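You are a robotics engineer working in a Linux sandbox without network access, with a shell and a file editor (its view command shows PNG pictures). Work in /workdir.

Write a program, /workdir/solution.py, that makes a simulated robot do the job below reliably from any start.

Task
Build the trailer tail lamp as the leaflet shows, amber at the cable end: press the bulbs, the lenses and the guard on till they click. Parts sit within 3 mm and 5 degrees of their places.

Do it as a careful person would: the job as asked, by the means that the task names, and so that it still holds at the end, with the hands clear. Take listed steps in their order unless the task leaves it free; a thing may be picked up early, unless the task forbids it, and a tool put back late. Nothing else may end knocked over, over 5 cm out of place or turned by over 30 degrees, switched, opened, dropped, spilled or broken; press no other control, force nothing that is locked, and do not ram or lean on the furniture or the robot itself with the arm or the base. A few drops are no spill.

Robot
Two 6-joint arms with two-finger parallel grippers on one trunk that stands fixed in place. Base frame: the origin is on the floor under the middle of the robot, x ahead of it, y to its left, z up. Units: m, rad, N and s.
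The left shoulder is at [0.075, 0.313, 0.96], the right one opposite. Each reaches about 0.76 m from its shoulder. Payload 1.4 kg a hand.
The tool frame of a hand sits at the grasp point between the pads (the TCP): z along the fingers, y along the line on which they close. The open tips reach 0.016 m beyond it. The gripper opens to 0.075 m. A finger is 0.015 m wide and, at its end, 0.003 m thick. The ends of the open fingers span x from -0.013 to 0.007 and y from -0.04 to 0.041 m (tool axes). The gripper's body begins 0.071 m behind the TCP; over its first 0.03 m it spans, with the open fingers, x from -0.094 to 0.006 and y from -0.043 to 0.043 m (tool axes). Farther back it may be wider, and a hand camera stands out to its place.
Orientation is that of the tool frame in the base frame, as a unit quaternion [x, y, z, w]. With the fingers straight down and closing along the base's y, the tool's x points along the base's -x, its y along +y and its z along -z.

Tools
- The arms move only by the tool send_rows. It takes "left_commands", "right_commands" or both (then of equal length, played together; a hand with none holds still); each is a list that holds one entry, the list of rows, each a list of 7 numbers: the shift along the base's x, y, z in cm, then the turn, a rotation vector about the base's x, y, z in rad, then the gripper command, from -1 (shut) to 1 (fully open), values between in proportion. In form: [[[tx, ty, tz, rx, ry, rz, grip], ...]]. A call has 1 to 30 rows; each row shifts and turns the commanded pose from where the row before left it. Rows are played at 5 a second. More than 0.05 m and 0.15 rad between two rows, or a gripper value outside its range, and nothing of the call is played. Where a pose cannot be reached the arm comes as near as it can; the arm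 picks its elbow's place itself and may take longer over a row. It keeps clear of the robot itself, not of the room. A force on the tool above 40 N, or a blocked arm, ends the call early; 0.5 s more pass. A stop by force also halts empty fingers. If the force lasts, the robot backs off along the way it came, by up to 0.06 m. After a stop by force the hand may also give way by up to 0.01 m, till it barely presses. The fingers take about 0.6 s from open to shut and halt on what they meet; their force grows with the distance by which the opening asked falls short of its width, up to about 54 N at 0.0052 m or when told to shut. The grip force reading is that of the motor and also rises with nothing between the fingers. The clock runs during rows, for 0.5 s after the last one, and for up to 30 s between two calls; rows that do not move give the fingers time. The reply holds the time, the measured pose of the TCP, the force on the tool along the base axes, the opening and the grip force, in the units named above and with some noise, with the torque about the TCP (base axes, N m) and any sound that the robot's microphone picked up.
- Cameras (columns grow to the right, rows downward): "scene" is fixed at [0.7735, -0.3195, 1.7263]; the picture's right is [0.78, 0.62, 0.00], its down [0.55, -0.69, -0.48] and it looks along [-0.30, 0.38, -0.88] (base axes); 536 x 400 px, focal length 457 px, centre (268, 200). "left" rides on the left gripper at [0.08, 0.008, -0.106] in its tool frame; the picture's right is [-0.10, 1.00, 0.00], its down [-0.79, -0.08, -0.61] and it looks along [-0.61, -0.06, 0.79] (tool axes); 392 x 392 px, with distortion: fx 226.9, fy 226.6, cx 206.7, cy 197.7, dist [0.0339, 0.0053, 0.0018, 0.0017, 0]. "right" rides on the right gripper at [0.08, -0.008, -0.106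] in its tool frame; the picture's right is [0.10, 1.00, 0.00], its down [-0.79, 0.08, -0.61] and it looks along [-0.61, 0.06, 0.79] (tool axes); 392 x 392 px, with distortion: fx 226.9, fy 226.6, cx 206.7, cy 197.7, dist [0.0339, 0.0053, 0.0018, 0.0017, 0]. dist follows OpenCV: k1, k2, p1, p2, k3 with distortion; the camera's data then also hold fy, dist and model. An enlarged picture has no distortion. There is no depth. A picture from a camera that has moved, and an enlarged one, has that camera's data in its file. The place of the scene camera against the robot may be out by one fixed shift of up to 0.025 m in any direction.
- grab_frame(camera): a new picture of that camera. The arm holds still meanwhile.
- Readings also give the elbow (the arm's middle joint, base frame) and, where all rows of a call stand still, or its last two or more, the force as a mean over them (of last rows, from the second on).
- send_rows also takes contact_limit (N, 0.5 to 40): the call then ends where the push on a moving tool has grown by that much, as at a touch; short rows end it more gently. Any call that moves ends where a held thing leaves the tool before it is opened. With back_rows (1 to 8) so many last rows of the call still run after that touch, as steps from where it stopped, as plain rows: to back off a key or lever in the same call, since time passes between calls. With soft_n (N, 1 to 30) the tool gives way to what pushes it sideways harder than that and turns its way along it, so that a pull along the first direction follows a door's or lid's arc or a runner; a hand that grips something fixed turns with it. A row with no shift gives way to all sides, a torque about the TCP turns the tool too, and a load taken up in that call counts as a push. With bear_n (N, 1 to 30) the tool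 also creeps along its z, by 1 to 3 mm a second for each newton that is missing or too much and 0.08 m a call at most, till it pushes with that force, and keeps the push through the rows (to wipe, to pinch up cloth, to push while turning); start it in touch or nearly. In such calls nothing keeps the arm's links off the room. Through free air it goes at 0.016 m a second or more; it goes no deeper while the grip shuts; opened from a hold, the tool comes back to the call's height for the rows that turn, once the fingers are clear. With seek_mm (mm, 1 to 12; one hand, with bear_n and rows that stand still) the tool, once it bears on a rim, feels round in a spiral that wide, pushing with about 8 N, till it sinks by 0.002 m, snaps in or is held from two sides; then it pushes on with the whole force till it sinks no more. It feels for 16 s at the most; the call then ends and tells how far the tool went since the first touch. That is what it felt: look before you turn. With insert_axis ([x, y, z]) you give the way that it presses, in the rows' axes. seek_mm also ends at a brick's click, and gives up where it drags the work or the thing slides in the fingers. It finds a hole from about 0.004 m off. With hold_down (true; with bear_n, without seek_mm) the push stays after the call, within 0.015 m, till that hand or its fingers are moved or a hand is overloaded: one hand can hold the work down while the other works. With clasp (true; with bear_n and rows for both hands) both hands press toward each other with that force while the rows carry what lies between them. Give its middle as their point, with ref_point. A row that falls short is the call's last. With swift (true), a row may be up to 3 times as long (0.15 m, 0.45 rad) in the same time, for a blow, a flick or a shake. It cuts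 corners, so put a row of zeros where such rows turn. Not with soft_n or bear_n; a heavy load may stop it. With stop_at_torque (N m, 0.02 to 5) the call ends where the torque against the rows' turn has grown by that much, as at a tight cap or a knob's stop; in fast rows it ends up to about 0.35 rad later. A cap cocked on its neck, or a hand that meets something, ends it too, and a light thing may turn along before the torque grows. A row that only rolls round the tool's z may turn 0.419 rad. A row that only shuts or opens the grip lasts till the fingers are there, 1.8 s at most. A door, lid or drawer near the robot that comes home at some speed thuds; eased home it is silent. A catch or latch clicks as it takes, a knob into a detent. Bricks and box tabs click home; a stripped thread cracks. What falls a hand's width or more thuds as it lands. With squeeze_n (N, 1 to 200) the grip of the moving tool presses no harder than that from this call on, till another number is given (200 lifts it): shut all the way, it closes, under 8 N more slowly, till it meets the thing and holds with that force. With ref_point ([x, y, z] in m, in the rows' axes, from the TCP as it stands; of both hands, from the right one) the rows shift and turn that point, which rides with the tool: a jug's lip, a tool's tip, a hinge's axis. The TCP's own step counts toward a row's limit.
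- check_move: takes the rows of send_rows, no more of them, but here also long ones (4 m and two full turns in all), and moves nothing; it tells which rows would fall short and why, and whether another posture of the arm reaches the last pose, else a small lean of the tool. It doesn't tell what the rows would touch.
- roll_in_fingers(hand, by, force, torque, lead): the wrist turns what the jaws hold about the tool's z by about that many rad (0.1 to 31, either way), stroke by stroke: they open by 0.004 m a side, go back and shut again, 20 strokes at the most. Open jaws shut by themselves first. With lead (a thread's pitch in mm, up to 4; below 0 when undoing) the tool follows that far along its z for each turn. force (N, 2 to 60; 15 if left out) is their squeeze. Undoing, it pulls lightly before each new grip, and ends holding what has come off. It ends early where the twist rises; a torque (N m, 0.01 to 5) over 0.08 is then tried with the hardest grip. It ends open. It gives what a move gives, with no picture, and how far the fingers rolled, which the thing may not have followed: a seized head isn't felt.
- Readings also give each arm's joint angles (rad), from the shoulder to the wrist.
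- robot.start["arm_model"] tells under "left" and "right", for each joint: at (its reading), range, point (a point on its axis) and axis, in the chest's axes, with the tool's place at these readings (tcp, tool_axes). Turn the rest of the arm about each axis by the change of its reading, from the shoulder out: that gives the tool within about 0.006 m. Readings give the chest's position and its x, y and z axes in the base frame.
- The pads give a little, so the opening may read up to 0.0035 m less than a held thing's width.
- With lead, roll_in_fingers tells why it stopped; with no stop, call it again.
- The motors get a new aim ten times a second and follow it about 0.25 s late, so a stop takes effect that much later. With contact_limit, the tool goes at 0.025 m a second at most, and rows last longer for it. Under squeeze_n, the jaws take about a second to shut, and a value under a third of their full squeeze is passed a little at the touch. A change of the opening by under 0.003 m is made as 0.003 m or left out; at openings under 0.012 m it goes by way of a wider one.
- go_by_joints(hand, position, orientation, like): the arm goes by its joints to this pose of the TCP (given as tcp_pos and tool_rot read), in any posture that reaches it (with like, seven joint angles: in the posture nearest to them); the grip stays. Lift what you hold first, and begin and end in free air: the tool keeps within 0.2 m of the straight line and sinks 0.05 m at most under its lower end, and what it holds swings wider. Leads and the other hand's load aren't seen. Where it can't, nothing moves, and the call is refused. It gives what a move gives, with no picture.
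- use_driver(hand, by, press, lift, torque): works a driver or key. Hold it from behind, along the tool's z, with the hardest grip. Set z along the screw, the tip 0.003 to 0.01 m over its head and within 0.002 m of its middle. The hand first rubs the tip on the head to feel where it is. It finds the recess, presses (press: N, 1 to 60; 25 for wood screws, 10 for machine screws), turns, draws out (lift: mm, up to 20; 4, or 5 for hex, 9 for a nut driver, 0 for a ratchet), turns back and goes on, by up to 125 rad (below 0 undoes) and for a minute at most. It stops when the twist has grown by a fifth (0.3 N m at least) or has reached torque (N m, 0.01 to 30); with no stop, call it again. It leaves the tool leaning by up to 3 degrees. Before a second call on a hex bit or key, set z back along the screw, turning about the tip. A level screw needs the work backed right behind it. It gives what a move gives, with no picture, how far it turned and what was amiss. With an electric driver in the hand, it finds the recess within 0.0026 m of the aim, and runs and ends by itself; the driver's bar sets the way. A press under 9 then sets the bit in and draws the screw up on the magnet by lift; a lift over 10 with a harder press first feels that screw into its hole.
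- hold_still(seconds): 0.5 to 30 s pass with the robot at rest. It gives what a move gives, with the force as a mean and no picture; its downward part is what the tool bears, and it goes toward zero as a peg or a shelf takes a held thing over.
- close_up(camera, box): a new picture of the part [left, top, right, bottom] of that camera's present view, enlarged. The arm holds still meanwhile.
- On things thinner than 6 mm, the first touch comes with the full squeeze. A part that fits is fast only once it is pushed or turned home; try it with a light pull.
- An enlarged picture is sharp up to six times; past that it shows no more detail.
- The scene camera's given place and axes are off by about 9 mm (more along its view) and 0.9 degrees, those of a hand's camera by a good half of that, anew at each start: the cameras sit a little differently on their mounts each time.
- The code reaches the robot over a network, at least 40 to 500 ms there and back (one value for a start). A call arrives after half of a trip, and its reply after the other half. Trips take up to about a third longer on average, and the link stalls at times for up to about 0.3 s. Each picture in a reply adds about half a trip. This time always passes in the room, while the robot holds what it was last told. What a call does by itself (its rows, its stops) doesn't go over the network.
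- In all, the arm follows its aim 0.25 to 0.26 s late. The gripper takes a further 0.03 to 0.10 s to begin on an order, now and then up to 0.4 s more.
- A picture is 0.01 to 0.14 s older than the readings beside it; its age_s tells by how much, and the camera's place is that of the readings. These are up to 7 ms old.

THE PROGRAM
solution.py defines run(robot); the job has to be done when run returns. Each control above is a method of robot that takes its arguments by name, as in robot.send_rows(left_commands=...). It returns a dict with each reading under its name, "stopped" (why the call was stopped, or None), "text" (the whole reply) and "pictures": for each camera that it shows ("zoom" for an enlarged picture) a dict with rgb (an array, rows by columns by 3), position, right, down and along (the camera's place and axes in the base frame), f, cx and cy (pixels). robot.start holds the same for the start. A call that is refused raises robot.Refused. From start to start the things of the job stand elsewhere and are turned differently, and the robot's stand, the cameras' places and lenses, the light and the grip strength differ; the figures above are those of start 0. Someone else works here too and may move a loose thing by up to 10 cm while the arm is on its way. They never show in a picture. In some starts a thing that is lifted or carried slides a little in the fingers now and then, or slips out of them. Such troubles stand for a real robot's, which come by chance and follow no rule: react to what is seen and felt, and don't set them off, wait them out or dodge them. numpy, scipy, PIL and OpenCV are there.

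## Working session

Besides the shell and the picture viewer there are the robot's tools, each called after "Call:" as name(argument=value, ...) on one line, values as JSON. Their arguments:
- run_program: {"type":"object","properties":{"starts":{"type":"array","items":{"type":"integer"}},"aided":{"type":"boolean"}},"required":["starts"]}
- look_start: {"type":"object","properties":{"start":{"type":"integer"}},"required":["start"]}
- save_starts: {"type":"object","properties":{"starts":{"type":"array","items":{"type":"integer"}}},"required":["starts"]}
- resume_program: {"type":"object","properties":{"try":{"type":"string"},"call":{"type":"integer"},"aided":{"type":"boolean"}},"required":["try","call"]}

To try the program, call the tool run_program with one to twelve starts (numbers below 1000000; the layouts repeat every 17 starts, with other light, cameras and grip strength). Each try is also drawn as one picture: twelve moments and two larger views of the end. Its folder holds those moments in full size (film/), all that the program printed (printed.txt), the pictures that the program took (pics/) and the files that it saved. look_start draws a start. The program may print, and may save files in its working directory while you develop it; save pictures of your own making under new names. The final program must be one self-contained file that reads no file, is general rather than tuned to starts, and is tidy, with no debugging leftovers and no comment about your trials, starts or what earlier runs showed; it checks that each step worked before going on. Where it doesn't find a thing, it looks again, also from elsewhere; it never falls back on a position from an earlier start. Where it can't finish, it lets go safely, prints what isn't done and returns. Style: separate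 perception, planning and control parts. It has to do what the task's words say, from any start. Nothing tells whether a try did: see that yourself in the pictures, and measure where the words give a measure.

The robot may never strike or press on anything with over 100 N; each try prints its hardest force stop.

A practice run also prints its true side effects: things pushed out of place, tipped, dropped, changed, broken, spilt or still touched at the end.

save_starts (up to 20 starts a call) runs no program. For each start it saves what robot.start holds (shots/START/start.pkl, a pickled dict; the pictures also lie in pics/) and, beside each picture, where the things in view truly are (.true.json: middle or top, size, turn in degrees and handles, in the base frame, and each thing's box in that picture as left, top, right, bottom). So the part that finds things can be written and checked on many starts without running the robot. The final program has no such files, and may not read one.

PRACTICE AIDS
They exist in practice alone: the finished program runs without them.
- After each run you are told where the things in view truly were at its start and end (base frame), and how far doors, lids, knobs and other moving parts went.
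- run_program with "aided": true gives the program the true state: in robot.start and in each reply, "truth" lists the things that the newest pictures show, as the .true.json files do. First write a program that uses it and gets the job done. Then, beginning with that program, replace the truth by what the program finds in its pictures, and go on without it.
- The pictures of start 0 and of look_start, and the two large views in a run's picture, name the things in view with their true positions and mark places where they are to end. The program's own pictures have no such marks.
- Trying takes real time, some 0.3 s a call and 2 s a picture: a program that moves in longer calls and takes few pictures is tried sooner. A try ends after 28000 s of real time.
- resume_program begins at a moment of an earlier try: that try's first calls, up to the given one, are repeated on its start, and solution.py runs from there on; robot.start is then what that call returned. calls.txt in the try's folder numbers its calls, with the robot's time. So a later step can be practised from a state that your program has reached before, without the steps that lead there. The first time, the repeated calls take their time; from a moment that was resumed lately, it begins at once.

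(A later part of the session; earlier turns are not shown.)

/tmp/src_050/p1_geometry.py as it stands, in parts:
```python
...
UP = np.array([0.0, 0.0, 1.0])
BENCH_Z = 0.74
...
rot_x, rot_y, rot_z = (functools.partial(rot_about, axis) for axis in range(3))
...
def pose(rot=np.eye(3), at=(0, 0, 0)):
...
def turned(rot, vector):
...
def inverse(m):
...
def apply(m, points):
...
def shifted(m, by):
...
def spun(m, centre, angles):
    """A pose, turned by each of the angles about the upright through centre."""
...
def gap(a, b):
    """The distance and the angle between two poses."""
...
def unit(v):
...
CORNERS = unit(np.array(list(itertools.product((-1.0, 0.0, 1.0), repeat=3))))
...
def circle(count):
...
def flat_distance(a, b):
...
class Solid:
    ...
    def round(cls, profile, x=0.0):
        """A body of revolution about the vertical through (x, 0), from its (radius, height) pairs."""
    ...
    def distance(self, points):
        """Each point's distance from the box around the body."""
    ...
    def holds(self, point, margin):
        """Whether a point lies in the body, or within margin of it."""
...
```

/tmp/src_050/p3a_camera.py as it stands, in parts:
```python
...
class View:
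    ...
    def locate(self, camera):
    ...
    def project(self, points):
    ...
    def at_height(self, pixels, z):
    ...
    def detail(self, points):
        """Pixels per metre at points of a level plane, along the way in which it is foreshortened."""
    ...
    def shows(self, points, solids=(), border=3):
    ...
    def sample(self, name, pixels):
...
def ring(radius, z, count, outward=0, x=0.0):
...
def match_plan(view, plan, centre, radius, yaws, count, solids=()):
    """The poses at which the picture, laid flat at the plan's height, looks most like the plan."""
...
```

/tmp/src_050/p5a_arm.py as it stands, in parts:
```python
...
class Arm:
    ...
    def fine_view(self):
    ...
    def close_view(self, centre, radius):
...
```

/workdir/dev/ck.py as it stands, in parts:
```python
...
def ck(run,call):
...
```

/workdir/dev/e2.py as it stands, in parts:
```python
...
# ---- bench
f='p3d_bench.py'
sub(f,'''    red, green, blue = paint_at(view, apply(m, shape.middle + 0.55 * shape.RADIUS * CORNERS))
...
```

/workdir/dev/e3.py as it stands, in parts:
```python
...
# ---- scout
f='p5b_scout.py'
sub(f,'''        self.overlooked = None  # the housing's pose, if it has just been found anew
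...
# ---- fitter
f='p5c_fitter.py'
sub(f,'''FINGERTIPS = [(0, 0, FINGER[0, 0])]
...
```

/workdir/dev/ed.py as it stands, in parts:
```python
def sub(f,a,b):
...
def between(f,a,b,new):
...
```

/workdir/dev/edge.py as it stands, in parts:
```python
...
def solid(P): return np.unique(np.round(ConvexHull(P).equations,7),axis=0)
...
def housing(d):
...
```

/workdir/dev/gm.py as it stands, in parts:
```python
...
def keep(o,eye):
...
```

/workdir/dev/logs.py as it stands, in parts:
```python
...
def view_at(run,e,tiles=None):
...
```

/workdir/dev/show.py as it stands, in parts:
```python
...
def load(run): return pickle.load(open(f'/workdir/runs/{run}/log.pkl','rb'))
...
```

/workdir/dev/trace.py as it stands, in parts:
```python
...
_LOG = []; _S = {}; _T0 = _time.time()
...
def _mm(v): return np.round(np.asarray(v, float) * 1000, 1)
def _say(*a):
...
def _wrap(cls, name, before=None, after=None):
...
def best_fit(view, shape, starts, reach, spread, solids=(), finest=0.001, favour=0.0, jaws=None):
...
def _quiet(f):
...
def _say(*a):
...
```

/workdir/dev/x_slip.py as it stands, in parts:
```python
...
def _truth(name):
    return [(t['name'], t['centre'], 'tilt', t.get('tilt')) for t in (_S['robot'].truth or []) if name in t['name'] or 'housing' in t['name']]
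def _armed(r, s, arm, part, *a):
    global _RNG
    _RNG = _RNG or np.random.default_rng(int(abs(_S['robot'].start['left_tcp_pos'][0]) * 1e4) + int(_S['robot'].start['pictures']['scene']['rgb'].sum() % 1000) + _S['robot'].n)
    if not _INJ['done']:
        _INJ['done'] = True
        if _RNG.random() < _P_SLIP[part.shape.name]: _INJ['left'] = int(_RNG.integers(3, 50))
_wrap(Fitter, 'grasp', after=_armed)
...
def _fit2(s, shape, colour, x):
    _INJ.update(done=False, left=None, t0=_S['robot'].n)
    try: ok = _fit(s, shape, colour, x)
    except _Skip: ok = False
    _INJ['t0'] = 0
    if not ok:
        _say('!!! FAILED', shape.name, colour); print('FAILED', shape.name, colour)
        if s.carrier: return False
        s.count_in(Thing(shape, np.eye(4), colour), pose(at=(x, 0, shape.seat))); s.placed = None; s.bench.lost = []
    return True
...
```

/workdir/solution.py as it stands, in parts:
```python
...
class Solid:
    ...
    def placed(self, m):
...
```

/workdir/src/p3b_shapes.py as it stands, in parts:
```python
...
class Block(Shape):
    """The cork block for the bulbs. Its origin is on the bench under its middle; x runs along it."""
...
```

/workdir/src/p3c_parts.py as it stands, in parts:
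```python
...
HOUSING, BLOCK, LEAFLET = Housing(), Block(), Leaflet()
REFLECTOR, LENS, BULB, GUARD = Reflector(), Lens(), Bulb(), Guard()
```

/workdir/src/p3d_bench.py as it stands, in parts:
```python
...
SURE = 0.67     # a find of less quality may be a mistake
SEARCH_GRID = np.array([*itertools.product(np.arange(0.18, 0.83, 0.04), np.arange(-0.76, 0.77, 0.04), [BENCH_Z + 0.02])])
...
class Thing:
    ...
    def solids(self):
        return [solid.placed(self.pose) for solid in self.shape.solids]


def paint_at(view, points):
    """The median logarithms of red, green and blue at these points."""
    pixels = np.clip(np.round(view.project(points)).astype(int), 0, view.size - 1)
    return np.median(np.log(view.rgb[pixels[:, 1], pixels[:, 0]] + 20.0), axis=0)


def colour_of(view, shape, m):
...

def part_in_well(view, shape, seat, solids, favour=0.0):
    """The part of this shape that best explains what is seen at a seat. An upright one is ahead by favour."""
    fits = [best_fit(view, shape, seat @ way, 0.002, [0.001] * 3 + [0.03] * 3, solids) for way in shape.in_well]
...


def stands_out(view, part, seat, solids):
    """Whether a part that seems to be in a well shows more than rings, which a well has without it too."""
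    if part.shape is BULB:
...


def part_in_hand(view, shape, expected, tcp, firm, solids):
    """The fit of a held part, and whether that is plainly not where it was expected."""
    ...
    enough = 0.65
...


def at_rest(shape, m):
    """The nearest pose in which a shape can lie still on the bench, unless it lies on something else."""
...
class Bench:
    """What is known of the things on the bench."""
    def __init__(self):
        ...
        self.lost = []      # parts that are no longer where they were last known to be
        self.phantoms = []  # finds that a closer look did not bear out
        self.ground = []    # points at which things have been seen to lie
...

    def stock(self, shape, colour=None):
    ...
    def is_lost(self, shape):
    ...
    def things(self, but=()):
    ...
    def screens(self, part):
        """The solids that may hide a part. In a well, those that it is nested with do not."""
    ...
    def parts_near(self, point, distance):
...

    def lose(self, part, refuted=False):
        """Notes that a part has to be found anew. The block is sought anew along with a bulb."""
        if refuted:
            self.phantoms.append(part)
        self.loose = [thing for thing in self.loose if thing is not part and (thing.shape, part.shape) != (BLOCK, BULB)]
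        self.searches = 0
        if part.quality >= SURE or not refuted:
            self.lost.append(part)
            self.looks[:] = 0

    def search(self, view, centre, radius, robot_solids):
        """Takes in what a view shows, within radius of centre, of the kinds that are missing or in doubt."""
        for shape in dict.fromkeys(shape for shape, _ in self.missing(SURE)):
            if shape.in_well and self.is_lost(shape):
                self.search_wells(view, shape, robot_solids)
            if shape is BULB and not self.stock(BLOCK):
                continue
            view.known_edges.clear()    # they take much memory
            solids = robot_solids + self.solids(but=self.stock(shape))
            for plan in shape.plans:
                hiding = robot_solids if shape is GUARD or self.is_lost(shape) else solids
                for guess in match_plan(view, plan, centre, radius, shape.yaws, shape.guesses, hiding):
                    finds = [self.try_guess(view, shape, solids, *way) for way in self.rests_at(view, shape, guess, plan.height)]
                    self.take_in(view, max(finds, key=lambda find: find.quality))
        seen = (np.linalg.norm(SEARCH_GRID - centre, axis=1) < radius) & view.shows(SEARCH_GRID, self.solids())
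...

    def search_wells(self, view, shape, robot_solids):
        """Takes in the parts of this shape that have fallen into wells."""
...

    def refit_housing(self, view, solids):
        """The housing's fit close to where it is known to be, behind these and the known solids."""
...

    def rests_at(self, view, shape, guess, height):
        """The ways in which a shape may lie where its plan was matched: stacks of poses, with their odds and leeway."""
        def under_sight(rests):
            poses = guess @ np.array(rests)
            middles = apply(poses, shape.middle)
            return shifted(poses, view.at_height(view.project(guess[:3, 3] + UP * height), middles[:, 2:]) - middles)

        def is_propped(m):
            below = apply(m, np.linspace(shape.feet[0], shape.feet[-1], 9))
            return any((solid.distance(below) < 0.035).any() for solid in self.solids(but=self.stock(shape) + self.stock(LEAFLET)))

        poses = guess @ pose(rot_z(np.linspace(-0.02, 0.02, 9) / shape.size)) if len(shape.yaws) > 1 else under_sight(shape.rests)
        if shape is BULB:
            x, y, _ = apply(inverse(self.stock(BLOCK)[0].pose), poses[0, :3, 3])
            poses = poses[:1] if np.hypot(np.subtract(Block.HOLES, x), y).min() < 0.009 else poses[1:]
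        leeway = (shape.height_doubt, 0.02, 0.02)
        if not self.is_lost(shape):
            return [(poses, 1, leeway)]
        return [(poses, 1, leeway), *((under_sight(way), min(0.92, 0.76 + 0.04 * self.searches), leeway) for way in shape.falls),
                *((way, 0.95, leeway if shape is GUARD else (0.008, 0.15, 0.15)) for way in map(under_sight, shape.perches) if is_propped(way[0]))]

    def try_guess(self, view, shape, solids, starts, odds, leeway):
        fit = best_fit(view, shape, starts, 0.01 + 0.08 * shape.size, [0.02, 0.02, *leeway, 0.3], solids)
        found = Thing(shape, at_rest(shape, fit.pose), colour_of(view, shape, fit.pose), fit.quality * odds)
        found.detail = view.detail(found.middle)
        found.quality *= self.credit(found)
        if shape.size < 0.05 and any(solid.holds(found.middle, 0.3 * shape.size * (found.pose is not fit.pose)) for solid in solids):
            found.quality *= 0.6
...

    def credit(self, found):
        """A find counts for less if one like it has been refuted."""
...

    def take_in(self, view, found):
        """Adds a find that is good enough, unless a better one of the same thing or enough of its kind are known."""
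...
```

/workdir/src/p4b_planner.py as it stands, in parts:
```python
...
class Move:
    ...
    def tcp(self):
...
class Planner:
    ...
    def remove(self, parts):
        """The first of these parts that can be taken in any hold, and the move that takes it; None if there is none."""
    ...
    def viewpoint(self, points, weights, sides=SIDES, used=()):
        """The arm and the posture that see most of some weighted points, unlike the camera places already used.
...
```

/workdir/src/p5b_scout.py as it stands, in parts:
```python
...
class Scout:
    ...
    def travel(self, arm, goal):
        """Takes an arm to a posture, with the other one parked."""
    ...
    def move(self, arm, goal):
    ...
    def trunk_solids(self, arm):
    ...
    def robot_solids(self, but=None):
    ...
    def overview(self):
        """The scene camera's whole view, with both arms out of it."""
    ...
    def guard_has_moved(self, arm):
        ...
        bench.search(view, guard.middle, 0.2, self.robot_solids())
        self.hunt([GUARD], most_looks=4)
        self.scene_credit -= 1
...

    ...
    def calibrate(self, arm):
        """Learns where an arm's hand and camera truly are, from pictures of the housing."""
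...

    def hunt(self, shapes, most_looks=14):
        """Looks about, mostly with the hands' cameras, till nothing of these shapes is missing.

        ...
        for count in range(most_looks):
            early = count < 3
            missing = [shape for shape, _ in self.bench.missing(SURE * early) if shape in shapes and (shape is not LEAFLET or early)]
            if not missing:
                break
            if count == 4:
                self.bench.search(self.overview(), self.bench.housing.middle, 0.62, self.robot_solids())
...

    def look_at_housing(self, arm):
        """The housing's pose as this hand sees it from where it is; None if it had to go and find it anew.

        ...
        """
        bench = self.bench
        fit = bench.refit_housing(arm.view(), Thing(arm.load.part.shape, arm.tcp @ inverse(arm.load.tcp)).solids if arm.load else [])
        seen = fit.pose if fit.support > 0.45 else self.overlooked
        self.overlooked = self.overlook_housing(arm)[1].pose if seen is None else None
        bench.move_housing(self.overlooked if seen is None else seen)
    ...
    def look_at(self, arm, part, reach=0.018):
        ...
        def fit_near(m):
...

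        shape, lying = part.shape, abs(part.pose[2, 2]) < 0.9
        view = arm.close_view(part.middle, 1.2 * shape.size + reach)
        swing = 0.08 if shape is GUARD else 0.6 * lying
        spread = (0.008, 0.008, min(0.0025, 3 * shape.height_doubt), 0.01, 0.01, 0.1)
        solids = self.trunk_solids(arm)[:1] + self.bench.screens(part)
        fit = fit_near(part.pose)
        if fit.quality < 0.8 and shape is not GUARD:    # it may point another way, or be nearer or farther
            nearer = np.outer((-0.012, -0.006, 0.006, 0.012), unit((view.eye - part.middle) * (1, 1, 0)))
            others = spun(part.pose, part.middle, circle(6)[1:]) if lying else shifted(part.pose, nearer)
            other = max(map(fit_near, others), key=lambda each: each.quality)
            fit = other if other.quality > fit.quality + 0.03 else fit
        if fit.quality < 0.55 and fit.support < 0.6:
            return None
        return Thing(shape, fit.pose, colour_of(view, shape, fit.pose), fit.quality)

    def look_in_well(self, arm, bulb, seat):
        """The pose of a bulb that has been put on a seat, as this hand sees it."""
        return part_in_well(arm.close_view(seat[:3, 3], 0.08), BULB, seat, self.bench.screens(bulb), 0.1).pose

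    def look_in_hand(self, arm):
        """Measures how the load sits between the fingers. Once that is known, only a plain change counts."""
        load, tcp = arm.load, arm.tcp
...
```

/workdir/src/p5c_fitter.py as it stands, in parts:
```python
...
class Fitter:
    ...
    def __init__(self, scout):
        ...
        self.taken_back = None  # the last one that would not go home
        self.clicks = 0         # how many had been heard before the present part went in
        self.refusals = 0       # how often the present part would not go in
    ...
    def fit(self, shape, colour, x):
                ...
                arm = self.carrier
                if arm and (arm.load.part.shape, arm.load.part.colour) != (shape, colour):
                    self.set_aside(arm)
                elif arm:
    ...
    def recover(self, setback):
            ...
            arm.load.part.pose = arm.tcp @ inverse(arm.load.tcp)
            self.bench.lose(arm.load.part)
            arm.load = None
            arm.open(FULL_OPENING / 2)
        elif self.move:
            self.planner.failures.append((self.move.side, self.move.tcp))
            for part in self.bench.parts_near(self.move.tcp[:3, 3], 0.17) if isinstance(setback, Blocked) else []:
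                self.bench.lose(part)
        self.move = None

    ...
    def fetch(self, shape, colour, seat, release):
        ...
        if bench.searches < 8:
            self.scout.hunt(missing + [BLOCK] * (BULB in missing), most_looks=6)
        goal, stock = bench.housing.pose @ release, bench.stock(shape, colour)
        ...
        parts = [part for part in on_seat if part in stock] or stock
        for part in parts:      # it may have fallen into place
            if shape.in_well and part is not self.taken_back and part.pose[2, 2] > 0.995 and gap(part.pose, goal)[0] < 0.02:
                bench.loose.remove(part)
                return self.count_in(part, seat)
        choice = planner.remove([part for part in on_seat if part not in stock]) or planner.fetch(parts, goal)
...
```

```bash
cd /workdir/dev && export OMP_NUM_THREADS=1 && cat > e.py <<'EOF'
from ed import *
between('p3d_bench.py', 'def stands_out', 'def part_in_hand', '''def shows_socket(view, seat):
    """Whether the white ring of a bulb's socket is seen all round, as it is only in an empty well."""
    rings = np.array([ring(radius, HOUSING.SOCKET_TOP - BULB.seat, 24)[:, :3] for radius in (0.0062, 0.0095, 0.013)])
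    for nudge in itertools.product((-0.0008, 0, 0.0008), (-0.0008, 0, 0.0008), [0]):
        inside, top, outside = view.sample("grey", view.project(apply(seat, rings + nudge)))
        weakest, usual = np.percentile(top - (inside + outside) / 2, (8, 80))
        if weakest > max(0.04, 0.25 * usual):
            return True
    return False


def is_even(view, lens):
    """Whether nothing dark shows where a lens seems to be."""
    points = apply(lens.pose, LENS.middle + 0.013 * np.array([*itertools.product((-1, -0.5, 0, 0.5, 1), repeat=3)]))
    return paint_at(view, points)[0] - paint_at(view, points, 8)[0] < 0.4


def crossing(views, points):
    """The place nearest to the lines of sight from each view to its point."""
    across = np.array([1.002 * np.eye(3) - np.outer(*[unit(point - view.eye)] * 2) for view, point in zip(views, points)])
    return np.linalg.solve(across.sum(0), turned(across, np.array(points)).sum(0))


''')
sub('p3d_bench.py', '''def paint_at(view, points):
    """The median logarithms of red, green and blue at these points."""''', '''def paint_at(view, points, percentile=50):
    """The logarithms of red, green and blue at these points."""''')
sub('p3d_bench.py', 'return np.median(np.log(view.rgb[pixels[:, 1], pixels[:, 0]] + 20.0), axis=0)', 'return np.percentile(np.log(view.rgb[pixels[:, 1], pixels[:, 0]] + 20.0), percentile, axis=0)')
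sub('p3d_bench.py', '''            if shape.in_well and self.is_lost(shape):
                self.search_wells(view, shape, robot_solids)
''', '')
sub('p3d_bench.py', '''            for plan in shape.plans:
                hiding = robot_solids if shape is GUARD or self.is_lost(shape) else solids
                for guess in match_plan(view, plan, centre, radius, shape.yaws, shape.guesses, hiding):
                    finds = [self.try_guess(view, shape, solids, *way) for way in self.rests_at(view, shape, guess, plan.height)]
''', '''            hiding = robot_solids if shape is GUARD else solids
            for plan in shape.plans:
                for guess in match_plan(view, plan, centre, radius, shape.yaws, shape.guesses, hiding):
                    finds = [self.try_guess(view, shape, solids, *way) for way in self.rests_at(view, shape, guess, plan.height)]
''')
between('p3d_bench.py', '    def search_wells', '    def refit_housing', '''    def search_tops(self, views, shape, centre):
        """Takes in the part on the housing or the block on which several views agree best."""
        fits = [self.refit_housing(view, []) for view in views]
        for view, fit in zip(views, fits):
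            view.locate(self.housing.pose @ inverse(fit.pose) @ view.pose if fit.support > 0.55 else view.pose)
        finds = [self.cross_check(views, found) for view in views for found in self.on_tops(view, shape, centre) if found.quality > 0.5]
        best = max(finds, key=lambda found: found.quality, default=None)
        if best and best.quality > 0.6:
            self.take_in(views[0], best)

    def free_seats(self, shape):
        taken = sum(part.shape is shape for part, _ in self.fitted)
        return [self.housing.pose @ pose(at=(x, 0, shape.seat)) for x in HOUSING.WELLS[taken:]]

    def is_over_tops(self, point):
        low = np.array([[*point[:2], BENCH_Z + 0.001]])
        return any(solid.distance(low) < 0.03 for thing in [self.housing, *self.stock(BLOCK)] for solid in thing.solids)

    def on_tops(self, view, shape, centre):
        """What one view suggests of parts of this shape that lie in wells, or any way up on the housing or the block."""
        for seat in self.free_seats(shape):
            yield from parts_in_well(view, shape, seat, self.screens(Thing(shape, seat)))
        for plan in shape.plans:
            guesses = [guess for guess in match_plan(view, plan, centre, 0.2, shape.yaws, 30) if self.is_over_tops(guess[:3, 3])]
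            for guess, way in itertools.product(guesses[:10], shape.perches):
                starts = under_sight(view, shape, guess, plan.height, way)
                solids = self.screens(Thing(shape, starts[0]))
                yield seen_as(view, shape, best_fit(view, shape, starts, 0.013, [0.02, 0.02, 0.008] + [0.15] * 3, solids))

    def cross_check(self, views, found):
        """A find, placed and rated by all the views that show it. Among the housing's many edges, one view proves little."""
        def fits_near(m, reach):
            return [seen_as(view, shape, best_fit(view, shape, [m], reach, [reach] * 3 + [0.06] * 3, solids)) for view in views]

        shape, solids = found.shape, self.screens(found)
        views = [view for view in views if view.shows(found.middle + 0.4 * shape.RADIUS * CORNERS, solids).mean() > 0.7]
        if len(views) < 2 or any(thing.shape is shape and np.linalg.norm(thing.middle - found.middle) < 0.7 * shape.size
                                 for thing in self.things()):
            return Thing(shape, found.pose)
        found.pose = shifted(found.pose, crossing(views, [each.middle for each in fits_near(found.pose, 0.2 * shape.size)]) - found.middle)
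        found.quality = self.credit(found) * np.mean([each.quality * (0.6 if shape is LENS and not is_even(view, each) else 1)
                                                      for view, each in zip(views, fits_near(found.pose, 0.001))])
        for seat in self.free_seats(BULB) if shape is BULB else ():
            if flat_distance(seat[:3, 3], found.middle) < 0.025:
                found.quality *= 0 if any(shows_socket(view, seat) for view in views) else 1.15
        return found

''')
between('p3d_bench.py', '    def rests_at', '    def credit', '''    def rests_at(self, view, shape, guess, height):
        """The ways in which a shape may lie where its plan was matched: stacks of poses, each with its odds."""
        if len(shape.yaws) > 1:
            poses = guess @ pose(rot_z(np.linspace(-0.02, 0.02, 9) / shape.size))
        else:
            poses = under_sight(view, shape, guess, height, shape.rests)
        if shape is BULB:
            x, y, _ = apply(inverse(self.stock(BLOCK)[0].pose), poses[0, :3, 3])
            poses = poses[:1] if np.hypot(np.subtract(Block.HOLES, x), y).min() < 0.009 else poses[1:]
        if not self.is_lost(shape):
            return [(poses, 1)]
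        ways = [(way, min(0.92, 0.76 + 0.04 * self.searches)) for way in shape.falls]
        below = apply(guess, np.linspace(shape.feet[0], shape.feet[-1], 9))
        if shape is GUARD and any(solid.holds(point, 0.04) for solid in self.solids(but=self.stock(GUARD)) for point in below):
            ways += [(way, 0.95) for way in GUARD.perches]
        return [(poses, 1), *((under_sight(view, shape, guess, height, way), odds) for way, odds in ways)]

    def try_guess(self, view, shape, solids, starts, odds):
        spread = [0.02, 0.02, shape.height_doubt, 0.02, 0.02, 0.3]
        found = seen_as(view, shape, best_fit(view, shape, starts, 0.01 + 0.08 * shape.size, spread, solids))
        found.pose = at_rest(shape, found.pose)
        found.quality *= odds * self.credit(found)
        if shape.size < 0.05 and any(solid.holds(found.middle, 0.3 * shape.size) for solid in solids):
            found.quality *= 0.6
        return found

''')
between('p3d_bench.py', 'def part_in_well', 'def shows_socket', '''def seen_as(view, shape, fit):
    return Thing(shape, fit.pose, colour_of(view, shape, fit.pose), fit.quality, view.detail(apply(fit.pose, shape.middle)))


def under_sight(view, shape, guess, height, rests):
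    """A shape's poses in these rests, each with its middle on the line of sight to a point this high over a guess."""
    poses = guess @ np.array(rests)
    middles = apply(poses, shape.middle)
    return shifted(poses, view.at_height(view.project(guess[:3, 3] + UP * height), middles[:, 2:]) - middles)


def parts_in_well(view, shape, seat, solids):
    """For each way in which a part may lie in a well, the one that best explains what is seen at a seat."""
    return [seen_as(view, shape, best_fit(view, shape, seat @ way, 0.002, [0.001] * 3 + [0.03] * 3, solids)) for way in shape.in_well]


''')
between('p5b_scout.py', '        return part_in_well(arm', '\n    def look_in_hand', '''        upright, *others = parts_in_well(arm.close_view(seat[:3, 3], 0.08), BULB, seat, self.bench.screens(bulb))
        best = max(others, key=lambda each: each.quality)
        return best.pose if best.quality > upright.quality + 0.1 else upright.pose
''')
sub('p5b_scout.py', 'return Thing(shape, fit.pose, colour_of(view, shape, fit.pose), fit.quality)', 'return seen_as(view, shape, fit)')
EOF
python3 e.py; cd ..; ./build.sh; cd dev; grep -n "^def turned" -A4 ../src/p1_geometry.py; grep -n "def distance" -A4 ../src/p1_geometry.py; cat > pf.py <<'EOF'
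"pf.py run:ck:call,call,call ... : search_tops on logged views"
from ck import *
import time
for arg in sys.argv[1:]:
    run,c0,cs=arg.split(':');c0=int(c0)
    c=min(int(x) for x in os.listdir(f'/workdir/runs/{run}/ck') if int(x)>=c0)
    f=ck(run,c);b=f.bench;lost=b.lost[-1];shape=lost.shape
    if shape is BULB and not b.stock(BLOCK): b.loose+=[Thing(BLOCK,m,'',0.9) for x in load(run) if x['call']<c0 for n_,m in x['things'] if n_=='block'][-1:]
    es=[e for e in load(run) if 'search' in e and e['call']>=c0 and e['cam']!='scene']
    if ',' in cs: vs=[view_at(run,e) for e in es if str(e['call']) in cs.split(',')]
    else:
        p=apply(b.housing.pose,(np.clip(apply(inverse(b.housing.pose),lost.middle)[0],-.1,.1),0,0.05));vs=[]
        for e in es:
            v=view_at(run,e)
            if v.shows(p+0.02*CORNERS).all(): vs.append(v)
            if len(vs)==3+int(cs): break
        vs=vs[int(cs):]
    finds=[];cc=b.cross_check;b.cross_check=lambda v,x:(finds.append(cc(v,x)),finds[-1])[1];t=time.time()
    b.search_tops(vs,shape,lost.middle)
    finds.sort(key=lambda x:-x.quality);keep=[]
    for x in finds:
        if not any(np.linalg.norm(k.middle-x.middle)<0.012 and k.pose[:3,2]@x.pose[:3,2]>0.9 for k in keep): keep.append(x)
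    print(arg,len(vs),'%.0fs'%(time.time()-t),' | '.join('%.2f%s %s %d°'%(x.quality,x.colour[:1],(apply(inverse(b.housing.pose),x.middle)*1000).round().astype(int),np.degrees(np.arccos(np.clip(x.pose[2,2],-1,1)))) for x in keep[:4]))
EOF
python3 pf.py 055_start117:87:0 055_start114:268:0 055_start114:268:3 055_start116:830:0 055_start116:1103:0 055_start116:379:0 055_start116:484:0 055_start116:772:0 050_start111:90:0 050_start113:209:0 050_start113:209:3 055_start116:124:0 055_start116:200:0
```

```text
2644 solution.py
36:def turned(rot, vector):
37-    return (rot @ np.asarray(vector, float)[..., None])[..., 0]
38-
39-
40-def inverse(m):
127:    def distance(self, points):
128-        """Each point's distance from the box around the body."""
129-        return np.linalg.norm(np.maximum(np.maximum(self.low - points, points - self.high), 0), axis=-1)
130-
131-    def holds(self, point, margin):
055_start117:87:0 3 53s 0.83 [-102   16   46] 9° | 0.62 [ 38 111  16] 122° | 0.55 [-31   3  31] 141° | 0.52 [98  0 35] 143°
055_start114:268:0 3 25s 0.78c [-40  -6  45] 79° | 0.67c [-40  -3  40] 103° | 0.53c [-41  -7  46] 20° | 0.50a [-96 -94  14] 113°
055_start114:268:3 3 27s 0.82c [-40  -6  45] 79° | 0.70c [-40  -4  40] 104° | 0.51c [-23   6  53] 17° | 0.44c [-42  -7  46] 21°
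055_start116:830:0 3 30s 0.83r [ 47 -11  60] 14° | 0.69r [ 45 -10  51] 166° | 0.58r [44 -1 50] 127° | 0.53c [  62 -123   37] 87°
055_start116:1103:0 2 18s 0.75c [122  -1  70] 67° | 0.45c [124  -8  62] 139° | 0.41c [131   9  41] 67° | 0.33c [92 63 46] 112°
055_start116:379:0 3 33s 0.79a [-114   -6   47] 38° | 0.71a [-114   -6   48] 78° | 0.63a [-99   0  41] 106° | 0.57c [-96   2  44] 22°
055_start116:484:0 3 27s 0.82c [-34   0  48] 2° | 0.55c [-34   0  49] 80° | 0.55c [-35  -1  50] 105° | 0.54c [-35  -1  50] 77°
055_start116:772:0 3 42s 0.76r [-34   1  45] 0° | 0.72r [-29   4  35] 141° | 0.58r [-33   9  35] 130° | 0.40c [   7 -124   24] 80°
050_start111:90:0 3 49s 0.85 [-102   -1   33] 5° | 0.56 [32 -4 39] 144° | 0.56 [32  2 29] 157° | 0.54 [-87  17  30] 63°
050_start113:209:0 3 24s 0.46c [-143  -37   24] 116° | 0.46c [-113  -37   15] 115° | 0.40c [-97 -45  23] 76° | 0.31c [-115  -46   42] 103°
050_start113:209:3 3 28s 0.15c [-135  -35   10] 100° | 0.00c [-34  -1  37] 2° | 0.00c [-26   3  38] 40° | 0.00c [-35  -1  38] 105°
055_start116:124:0 3 15s 0.49 [-142  111   73] 84° | 0.45 [-137   49   38] 103° | 0.43 [-107  124   36] 123° | 0.26 [-157   22   37] 126°
055_start116:200:0 3 33s 0.76 [-106    0   36] 2° | 0.47 [-153   22   62] 72° | 0.45 [-105    1   43] 37° | 0.45 [-98 121  47] 82°
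```

```bash
cd /workdir/dev && export OMP_NUM_THREADS=1 && cat > e.py <<'EOF'
from ed import *
between('p3d_bench.py', '        if len(views) < 2 or any(', '        for seat in self.free_seats(BULB)', '''        if len(views) < 2:
            return Thing(shape, found.pose)
        middle = crossing(views, [each.middle for each in fits_near(found.pose, 0.2 * shape.size)])
        found.pose = shifted(found.pose, middle - found.middle)
        found.quality = self.credit(found) * np.mean([each.quality * (0.6 if shape is LENS and not is_even(view, each) else 1)
                                                      for view, each in zip(views, fits_near(found.pose, 0.001))])
        if any(thing.shape is shape and thing.quality >= SURE and flat_distance(thing.middle, middle) < 0.7 * shape.size
               for thing in self.things()):
            found.quality = 0
''')
sub('p3d_bench.py', 'if best and best.quality > 0.6:', 'if best and best.quality > 0.64:')
between('p3d_bench.py', '    def lose(self', '    def search(self', '''    def lose(self, part, refuted=False):
        """Notes that a part has to be found anew. If a bulb was mistaken, so may the block have been."""
        self.loose = [thing for thing in self.loose if thing is not part]
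        self.searches = 0
        if refuted:
            self.phantoms.append(part)
            self.doubt(self.stock(BLOCK) if part.shape is BULB else [])
        if part.quality >= SURE or not refuted:
            self.lost.append(part)
            self.looks[:] = 0

    def doubt(self, things):
        """Notes that things may no longer be where they were. Till they are seen again, the hands still keep off them."""
        for thing in things:
            thing.quality = 0.0
            self.looks[flat_distance(SEARCH_GRID, thing.middle) < 0.15] = 0
        self.lost += things

''')
between('p5b_scout.py', '            if count == 4:', '    def look_at_housing', '''            if count == 1:
                self.search_tops([shape for shape in missing if shape.in_well])
            elif count == 4:
                self.bench.search(self.overview(), self.bench.housing.middle, 0.62, self.robot_solids())
            else:
                chances = self.planner.chances(dict.fromkeys(missing))
                for arm, view, middle in self.lookouts_on(SEARCH_GRID, chances, 1):
                    self.bench.search(view, middle, 0.35, self.robot_solids(but=arm))
                self.bench.looks += 0.2 * (chances > 0.5 * chances.max())

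    def lookouts_on(self, points, weights, count):
        """Looks at weighted points from up to count places. For each: the arm, its view, and the middle of what it is aimed at."""
        for _ in range(count):
            choice = self.planner.viewpoint(points, weights, used=self.lookouts[-8:])
            if choice:
                side, q, middle = choice
                arm = self.arms[side]
                if not arm.model.ready:
                    self.calibrate(arm)
                self.travel(arm, q)
                view = arm.fine_view()
                self.lookouts.append(view.eye)
                yield arm, view, middle

    def search_tops(self, shapes):
        """Looks from three sides for a part of one of these shapes that may have fallen on the housing or the block."""
        bench, part = self.bench, self.bench.dropped
        if part and part.shape in shapes:
            points = np.concatenate([apply(thing.pose, np.linspace((-0.1, 0, 0.04), (0.1, 0, 0.04), 7))
                                     for thing in [bench.housing, *bench.stock(BLOCK)]])
            weights = np.exp(-flat_distance(points, part.middle) / 0.07)
            views = [view for _, view, _ in self.lookouts_on(points, weights, 3)]
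            bench.search_tops(views, part.shape, np.average(points, 0, weights))

''')
sub('p5b_scout.py', '''            early = count < 3
''', '''            early = count < 4
''')
sub('p5b_scout.py', 'elif count == 4:', 'elif count == 5:')
sub('p5b_scout.py', 'most_looks=14', 'most_looks=15')
sub('p5b_scout.py', 'most_looks=4)', 'most_looks=5)')
sub('p5c_fitter.py', 'most_looks=6)', 'most_looks=7)')
sub('p3d_bench.py', '''        self.phantoms = []''', '''        self.dropped = None     # the last part that fell out of a hand, where it left it
        self.phantoms = []''')
between('p5b_scout.py', '        shape, lying = part.shape', '        if fit.quality < 0.55 and', '''        shape, lying = part.shape, abs(part.pose[2, 2]) < 0.9
        on_top = shape is not GUARD and at_rest(shape, part.pose) is part.pose     # there it is easily mistaken
        view = arm.close_view(part.middle, 1.2 * shape.size + reach)
        reach, swing = (min(reach, 0.25 * shape.size), 0) if on_top else (reach, 0.08 if shape is GUARD else 0.6 * lying)
        spread = (0.008, 0.008, min(0.0025, 3 * shape.height_doubt), 0.01, 0.01, 0.1)
        solids = self.trunk_solids(arm)[:1] + self.bench.screens(part)
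        fit = fit_near(part.pose)
        if fit.quality < 0.8 and shape is not GUARD and not on_top:    # it may point another way, or be nearer or farther
            nearer = np.outer((-0.012, -0.006, 0.006, 0.012), unit((view.eye - part.middle) * (1, 1, 0)))
            others = spun(part.pose, part.middle, circle(6)[1:]) if lying else shifted(part.pose, nearer)
            other = max(map(fit_near, others), key=lambda each: each.quality)
            fit = other if other.quality > fit.quality + 0.03 else fit
''')
sub('p5c_fitter.py', '''            self.bench.lose(arm.load.part)
            arm.load = None
''', '''            self.bench.lose(arm.load.part)
            self.bench.dropped, arm.load = arm.load.part, None
''')
sub('p5c_fitter.py', '''            for part in self.bench.parts_near(self.move.tcp[:3, 3], 0.17) if isinstance(setback, Blocked) else []:
                self.bench.lose(part)
''', '''            if isinstance(setback, Blocked):
                self.suspects = self.bench.parts_near(self.move.tcp[:3, 3], 0.17)
                self.bench.doubt(self.suspects)
                if arm:
                    arm.load.refusals += 2
''')
sub('p5c_fitter.py', '''                if arm and (arm.load.part.shape, arm.load.part.colour) != (shape, colour):
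''', '''                if self.suspects:
                    shapes, self.suspects = [part.shape for part in self.suspects], []
                    self.scout.hunt(shapes, most_looks=4)
                elif arm and (arm.load.part.shape, arm.load.part.colour) != (shape, colour):
''')
sub('p5c_fitter.py', '''        self.clicks = 0         # how''', '''        self.suspects = []      # parts that may have been moved into the hand's way
        self.clicks = 0         # how''')
between('p5c_fitter.py', '        for part in parts:      # it may', '                bench.loose.remove(part)\n                return', '''        for part in parts if shape.in_well else ():     # it may have fallen into place
            if part is not self.taken_back and part.pose[2, 2] > 0.99 and gap(part.pose, bench.housing.pose @ seat)[0] < 0.008:
''')
EOF
python3 e.py; cd ..; ./build.sh; grep -n "most_looks" src/*.py; grep -c "in the way" runs/04[4-6]*/trace.txt runs/050*/trace.txt runs/038*/trace.txt | grep -v ":0"
```

```text
2682 solution.py
src/p5b_scout.py:84:        self.hunt([GUARD], most_looks=5)
src/p5b_scout.py:149:    def hunt(self, shapes, most_looks=15):
src/p5b_scout.py:154:        for count in range(most_looks):
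src/p5c_fitter.py:37:                    self.scout.hunt(shapes, most_looks=4)
src/p5c_fitter.py:102:            self.scout.hunt(missing + [BLOCK] * (BULB in missing), most_looks=7)
```

```bash
cd /workdir/dev && export OMP_NUM_THREADS=1 && cat > e.py <<'EOF'
from ed import *
sub('p3d_bench.py', '''        self.dropped = None     # the last part that fell out of a hand, where it left it
''', '')
sub('p5c_fitter.py', 'self.bench.dropped, arm.load = arm.load.part, None', 'arm.load = None')
sub('p3d_bench.py', '''        return [solid.placed(self.pose) for solid in self.shape.solids]
''', '''        return [solid.placed(self.pose) for solid in self.shape.solids]

    @property
    def is_aloft(self):
        return at_rest(self.shape, self.pose) is self.pose
''')
sub('p5b_scout.py', 'at_rest(shape, part.pose) is part.pose     #', 'part.is_aloft       #')
sub('p5b_scout.py', '''        bench, part = self.bench, self.bench.dropped
        if part and part.shape in shapes:
''', '''        bench = self.bench
        part = next((part for part in reversed(bench.lost) if part.shape in shapes and part.is_aloft), None)
        if part:
''')
sub('/workdir/dev/x_slip.py', 'if s.carrier: return False', 'return False')
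sub('/workdir/dev/x_slip.py', '_RNG.integers(3, 50)', '_RNG.integers(10, 48)')
sub('/workdir/dev/x_slip.py', "if name in t['name'] or 'housing' in t['name']]", "if name in t['name'] and (t.get('tilt') or t['centre'][2] > 0.764)]")
EOF
python3 e.py; cd ..; ./build.sh; cat dev/x_slip.py >> solution.py; python3 -c "import solution"; cat > dev/inj.sh <<'EOF'
#!/bin/bash
for r in "$@"; do echo "== $r"; W=430 /workdir/dev/tr.sh $r | grep -E "INJECT|TRUTH|!!! [SFT]|=== |tops" | grep -v "held thing left the tool$" | sed -E "s/'tilt', //g; s/'//g; s/ housing.*//; s/ t=[0-9]+//; s/,//g" | uniq -f1 | cut -c1-190; done
EOF
chmod +x dev/inj.sh; cat >> dev/trace.py <<'EOF'
Bench.search_tops = _quiet(Bench.search_tops)
def _topped(r, b, views, shape, centre):
    _say('  tops', len(views), [('%.2f' % t.quality, _mm(apply(inverse(b.housing.pose), t.middle)).round(), int(np.degrees(np.arccos(min(1, t.pose[2, 2]))))) for t in b.stock(shape) if t.is_aloft], 'cpu %.0f' % _S['cpu'])
_wrap(Bench, 'search_tops', after=_topped)
_wrap(Arm, 'fine_view', after=lambda v, a: _LOG.append(dict(call=_S['robot'].n, search=np.zeros(3), fine=1, cam=a.side, eye=v.pose, blinds=[(s.points, s.planes) for s in v.blinds], things=[(t.shape.name, t.pose) for t in _S['scout'].bench.things() if t])))
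EOF
./build.sh; cat dev/x_slip.py >> solution.py; python3 -c "import solution"
```

```text
2686 solution.py
2691 solution.py
```

Call:
run_program(starts=[111,115,117,118], aided=true)

```text
start 111: the program ran to its end; ended at 2096 s after 911 calls; force stops 0; side effects: none; picture: runs/056_start111/film.png
truly, at the start (base frame, m): tail lamp housing middle [0.446, 0.087, 0.757], turned -94.0 degrees; reflector middle [0.32, 0.251, 0.751], turned -35.0 degrees; reflector middle [0.602, 0.324, 0.751], turned -48.0 degrees; reflector middle [0.461, 0.396, 0.751], turned -17.0 degrees; reflector middle [0.525, 0.321, 0.751], turned -82.0 degrees; amber bulb middle [0.262, 0.012, 0.75], turned -110.0 degrees; amber lens middle [0.428, -0.269, 0.763], turned 174.0 degrees; clear bulb middle [0.246, 0.159, 0.75], turned -169.0 degrees; red lens middle [0.574, -0.367, 0.763], turned -102.0 degrees; clear bulb middle [0.33, -0.13, 0.75], turned -126.0 degrees; red lens middle [0.454, -0.182, 0.763], turned -7.0 degrees; clear bulb middle [0.257, -0.046, 0.75], turned -132.0 degrees; white lens middle [0.608, -0.118, 0.763], turned -36.0 degrees; stone guard middle [0.567, 0.097, 0.771], turned -82.0 degrees
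truly, at the end (base frame, m): tail lamp housing middle [0.448, 0.087, 0.757], turned -94.0 degrees; reflector middle [0.44, -0.035, 0.769], turned -121.0 degrees; amber lens middle [0.453, 0.168, 0.785], turned -153.0 degrees; red lens middle [0.449, 0.101, 0.785], turned -150.0 degrees; red lens middle [0.444, 0.033, 0.785], turned 133.0 degrees; clear bulb middle [0.439, -0.035, 0.778], turned -172.0 degrees; white lens middle [0.439, -0.035, 0.785], turned 19.0 degrees; stone guard middle [0.446, 0.067, 0.789], turned -94.0 degrees
Setback: the left arm was stopped: the held thing left the tool
Setback: the left arm was stopped: the held thing left the tool
Setback: the bulb did not go into its seat
Setback: the right arm was stopped: the held thing left the tool
Setback: the right arm was stopped: the held thing left the tool
Setback: the right arm was stopped: the held thing left the tool
Setback: the right arm was stopped: the held thing left the tool
Setback: the left arm was stopped: the held thing left the tool
The lamp is built.

start 115: the program ran to its end; ended at 1033 s after 395 calls; force stops 0; side effects: none; picture: runs/056_start115/film.png
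truly, at the start (base frame, m): tail lamp housing middle [0.502, -0.165, 0.757], turned -92.0 degrees; reflector middle [0.687, 0.081, 0.751], turned 10.0 degrees; reflector middle [0.508, 0.215, 0.751], turned -64.0 degrees; reflector middle [0.52, 0.074, 0.751], turned -139.0 degrees; reflector middle [0.608, 0.164, 0.751], turned 148.0 degrees; amber bulb middle [0.325, -0.207, 0.75], turned -107.0 degrees; amber lens middle [0.394, -0.53, 0.763], turned 136.0 degrees; clear bulb middle [0.402, -0.034, 0.75], turned 100.0 degrees; red lens middle [0.507, -0.557, 0.763], turned -176.0 degrees; clear bulb middle [0.414, -0.338, 0.75], turned 91.0 degrees; red lens middle [0.493, -0.419, 0.763], turned 110.0 degrees; clear bulb middle [0.365, -0.152, 0.765], turned -90.0 degrees; white lens middle [0.694, -0.442, 0.763], turned 26.0 degrees; stone guard middle [0.624, -0.117, 0.771], turned -95.0 degrees
truly, at the end (base frame, m): tail lamp housing middle [0.502, -0.165, 0.757], turned -92.0 degrees; reflector middle [0.687, 0.081, 0.751], turned 10.0 degrees; reflector middle [0.502, -0.151, 0.769], turned -94.0 degrees; reflector middle [0.504, -0.083, 0.769], turned -136.0 degrees; reflector middle [0.524, 0.164, 0.751], turned -168.0 degrees; amber bulb middle [0.325, -0.207, 0.75], turned -107.0 degrees; amber lens middle [0.394, -0.53, 0.763], turned 136.0 degrees; clear bulb middle [0.402, -0.034, 0.75], turned 100.0 degrees; red lens middle [0.507, -0.557, 0.763], turned -176.0 degrees; clear bulb middle [0.414, -0.338, 0.75], turned 91.0 degrees; red lens middle [0.493, -0.419, 0.763], turned 110.0 degrees; clear bulb middle [0.365, -0.152, 0.765], turned -90.0 degrees; white lens middle [0.694, -0.442, 0.763], turned 26.0 degrees; stone guard middle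 [0.624, -0.117, 0.771], turned -95.0 degrees
Setback: the left arm was stopped: the held thing left the tool
Setback: the fingers missed the reflector
Setback: the left arm was stopped: the held thing left the tool
Setback: the left arm was stopped: out of reach
Setback: the reflector did not go into its seat
Setback: the reflector did not go into its seat
Setback: the reflector did not go into its seat
Setback: the reflector did not go into its seat
Setback: the reflector did not go into its seat
Setback: the reflector did not go into its seat
Setback: the reflector did not go into its seat
FAILED reflector 
Not done: reflector, reflector, reflector, amber bulb, clear bulb, clear bulb, clear bulb, amber lens, red lens, red lens, clear lens, guard

start 117: the program ran to its end; ended at 1034 s after 342 calls; force stops 0; side effects: none; picture: runs/056_start117/film.png
truly, at the start (base frame, m): tail lamp housing middle [0.409, 0.071, 0.757], turned 144.0 degrees; reflector middle [0.418, 0.296, 0.751], turned 87.0 degrees; reflector middle [0.211, 0.278, 0.751], turned -11.0 degrees; reflector middle [0.274, 0.47, 0.751], turned -96.0 degrees; reflector middle [0.3, 0.337, 0.751], turned -78.0 degrees; amber bulb middle [0.353, -0.144, 0.75], turned -101.0 degrees; amber lens middle [0.644, -0.146, 0.763], turned 127.0 degrees; clear bulb middle [0.184, 0.066, 0.75], turned 146.0 degrees; red lens middle [0.691, -0.25, 0.763], turned -166.0 degrees; clear bulb middle [0.562, -0.12, 0.75], turned 170.0 degrees; red lens middle [0.529, -0.192, 0.763], turned 150.0 degrees; clear bulb middle [0.256, -0.052, 0.75], turned -113.0 degrees; white lens middle [0.712, -0.096, 0.763], turned -55.0 degrees; stone guard middle [0.537, 0.117, 0.771], turned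 -48.0 degrees
truly, at the end (base frame, m): tail lamp housing middle [0.409, 0.071, 0.757], turned 144.0 degrees; reflector middle [0.418, 0.296, 0.751], turned 87.0 degrees; reflector middle [0.211, 0.278, 0.751], turned -11.0 degrees; reflector middle [0.475, 0.023, 0.769], turned 114.0 degrees; reflector middle [0.303, 0.43, 0.751], turned 43.0 degrees; amber bulb middle [0.353, -0.144, 0.75], turned -101.0 degrees; amber lens middle [0.644, -0.146, 0.763], turned 127.0 degrees; clear bulb middle [0.184, 0.066, 0.75], turned 146.0 degrees; red lens middle [0.691, -0.25, 0.763], turned -166.0 degrees; clear bulb middle [0.562, -0.12, 0.75], turned 170.0 degrees; red lens middle [0.529, -0.192, 0.763], turned 150.0 degrees; clear bulb middle [0.256, -0.052, 0.75], turned -113.0 degrees; white lens middle [0.712, -0.096, 0.763], turned -55.0 degrees; stone guard middle [0.537, 0.117, 0.771], turned -48.0 degrees; end cover middle [-0.226, 0.7, 0.755], turned -45.0 degrees; carb cleaner can middle [0.255, 0.834, 0.838], turned -36.0 degrees
Setback: the left arm was stopped: the held thing left the tool
Setback: no reflector for this place can be taken
Setback: no reflector for this place can be taken
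Setback: the reflector did not go into its seat
FAILED reflector 
Not done: reflector, reflector, reflector, reflector, amber bulb, clear bulb, clear bulb, clear bulb, amber lens, red lens, red lens, clear lens, guard

start 118: the program ran to its end; ended at 1009 s after 371 calls; force stops 0; side effects: none; picture: runs/056_start118/film.png
truly, at the start (base frame, m): tail lamp housing middle [0.386, 0.069, 0.757], turned -48.0 degrees; reflector middle [0.196, 0.088, 0.751], turned -40.0 degrees; reflector middle [0.49, 0.25, 0.751], turned -157.0 degrees; reflector middle [0.208, 0.351, 0.751], turned -148.0 degrees; reflector middle [0.269, 0.288, 0.751], turned -35.0 degrees; amber bulb middle [0.302, -0.078, 0.75], turned -117.0 degrees; amber lens middle [0.635, -0.248, 0.763], turned -119.0 degrees; clear bulb middle [0.246, 0.016, 0.75], turned 117.0 degrees; red lens middle [0.738, -0.206, 0.763], turned -2.0 degrees; clear bulb middle [0.497, -0.143, 0.75], turned -138.0 degrees; red lens middle [0.593, -0.086, 0.763], turned 85.0 degrees; clear bulb middle [0.273, -0.038, 0.75], turned -95.0 degrees; white lens middle [0.693, -0.036, 0.763], turned 77.0 degrees; stone guard middle [0.489, 0.117, 0.771], turned -50.0 degrees
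truly, at the end (base frame, m): tail lamp housing middle [0.386, 0.069, 0.757], turned -48.0 degrees; reflector middle [0.196, 0.088, 0.751], turned -40.0 degrees; reflector middle [0.49, 0.25, 0.751], turned -157.0 degrees; reflector middle [0.273, 0.324, 0.751], turned -12.0 degrees; reflector middle [0.331, 0.129, 0.769], turned -6.0 degrees; amber bulb middle [0.302, -0.078, 0.75], turned -117.0 degrees; amber lens middle [0.635, -0.248, 0.763], turned -119.0 degrees; clear bulb middle [0.246, 0.016, 0.75], turned 117.0 degrees; red lens middle [0.738, -0.206, 0.763], turned -2.0 degrees; clear bulb middle [0.497, -0.143, 0.75], turned -138.0 degrees; red lens middle [0.593, -0.086, 0.763], turned 85.0 degrees; clear bulb middle [0.273, -0.038, 0.75], turned -95.0 degrees; white lens middle [0.693, -0.036, 0.763], turned 77.0 degrees; stone guard middle [0.522, 0.189, 0.771], turned -52.0 degrees; end cover middle [-0.226, 0.7, 0.755], turned -45.0 degrees; carb cleaner can middle [0.254, 0.834, 0.838], turned -36.0 degrees
Setback: the guard has been moved
Setback: the left arm was stopped: the held thing left the tool
Setback: no reflector for this place can be taken
Setback: the reflector did not go into its seat
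Setback: the reflector did not go into its seat
Setback: the reflector did not go into its seat
Setback: the reflector did not go into its seat
Setback: the reflector did not go into its seat
Setback: the reflector did not go into its seat
Setback: the reflector did not go into its seat
Setback: the reflector did not go into its seat
FAILED reflector 
Not done: reflector, reflector, reflector, reflector, amber bulb, clear bulb, clear bulb, clear bulb, amber lens, red lens, red lens, clear lens, guard
```

```bash
cd /workdir; dev/inj.sh 056_start111 056_start115 056_start117 056_start118
```

```text
== 056_start111
 69 === FIT reflector -0.102
 99 === FIT reflector -0.034
 123 === FIT reflector 0.034
 138 INJECT reflector [431.5 27.1 855 ]
 138 TRUTH [(reflector [0.452 0.17 0.769] 0) (reflector [0.447 0.102 0.769] 0) (reflector [0.447 0.04 0.783] 4)]
 168 tops 3 [(0.83 ([28. 4. 45]) 4)] cpu 52
 194 === FIT reflector 0.102
 213 INJECT reflector [430.4 -40.4 842.3]
 213 TRUTH [(reflector [0.452 0.17 0.769] 0) (reflector [0.438 -0.035 0.769] 0) (reflector [0.447 0.102 0.769] 0) (reflector [0.443 0.034 0.769] 0)]
 244 tops 3 [(0.82 ([101. 1. 31]) 2)] cpu 52
 255 === FIT bulb amber -0.102
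 298 !!! SETBACK the bulb did not go into its seat
 329 === FIT bulb clear -0.034
 382 === FIT bulb clear 0.034
 450 === FIT bulb clear 0.102
 500 === FIT lens amber -0.102
 517 INJECT lens [436.1 155.9 828 ]
 517 TRUTH [(amber lens [0.456 0.168 0.79] 13)]
 542 tops 3 [(0.79 ([-101. 3. 54]) 13)] cpu 34
 589 === FIT lens red -0.034
 607 INJECT lens [436.7 97.5 854.6]
 607 TRUTH [(amber lens [0.453 0.169 0.785] 0) (red lens [0.454 0.111 0.8] 10)]
 631 tops 3 [(0.82 ([-45. 6. 61]) 9)] cpu 30
 672 === FIT lens red 0.034
 694 INJECT lens [431 24.5 839.7]
 694 TRUTH [(amber lens [0.453 0.169 0.785] 0) (red lens [0.448 0.101 0.785] 0) (red lens [0.443 0.033 0.786] 0)]
 725 tops 3 [(0.79 ([34. 0. 47]) 0)] cpu 39
 740 === FIT lens clear 0.102
 764 INJECT lens [420.6 -46.7 808.8]
 764 TRUTH [(amber lens [0.453 0.168 0.785] 0) (red lens [0.448 0.101 0.785] 0) (red lens [0.443 0.033 0.785] 0) (white lens [0.438 -0.035 0.786] 0)]
 791 tops 3 [(0.81 ([102. 0. 48]) 1)] cpu 36
 810 === FIT guard 0.0
 845 INJECT guard [434.8 58.3 800.7]
 845 TRUTH [(stone guard [0.446 0.067 0.79] 0)]
== 056_start115
 67 === FIT reflector -0.102
 84 INJECT reflector [523.5 -86.5 836.6]
 84 TRUTH [(reflector [0.504 -0.083 0.769] 0)]
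 110 tops 3 [(0.89 ([-103. 0. 29]) 2)] cpu 50
 121 === FIT reflector -0.034
 129 !!! SETBACK the fingers missed the reflector
 151 INJECT reflector [515.7 -156.6 778.1]
 151 TRUTH [(reflector [0.502 -0.151 0.769] 0) (reflector [0.504 -0.083 0.769] 0)]
 179 tops 3 [] cpu 51
 190 !!! SETBACK the left arm was stopped: out of reach
 214 tops 3 [] cpu 58
 272 !!! SETBACK the reflector did not go into its seat
 382 !!! FAILED reflector 
== 056_start117
 68 === FIT reflector -0.102
 87 INJECT reflector [483.1 42.4 842.6]
 87 TRUTH [(reflector [0.475 0.023 0.769] 0)]
 110 tops 3 [(0.70 ([-101. -1. 33]) 9)] cpu 50
 110 !!! SETBACK no reflector for this place can be taken
 139 tops 3 [(0.65 ([-103. 2. 31]) 166)] cpu 48
 180 tops 3 [(0.65 ([-103. 2. 31]) 166)] cpu 53
 193 !!! SETBACK no reflector for this place can be taken
 223 tops 3 [] cpu 51
 283 tops 3 [] cpu 55
 321 !!! SETBACK the reflector did not go into its seat
 329 !!! FAILED reflector 
== 056_start118
 97 === FIT reflector -0.102
 111 !!! SETBACK the guard has been moved
 128 INJECT reflector [294.3 126.5 839.9]
 128 TRUTH [(reflector [0.33 0.13 0.769] 0)]
 156 tops 3 [(0.80 ([-102. 0. 32]) 8)] cpu 52
 156 !!! SETBACK no reflector for this place can be taken
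 176 tops 3 [] cpu 55
 218 tops 3 [] cpu 56
 260 !!! SETBACK the reflector did not go into its seat
 359 !!! FAILED reflector 
```

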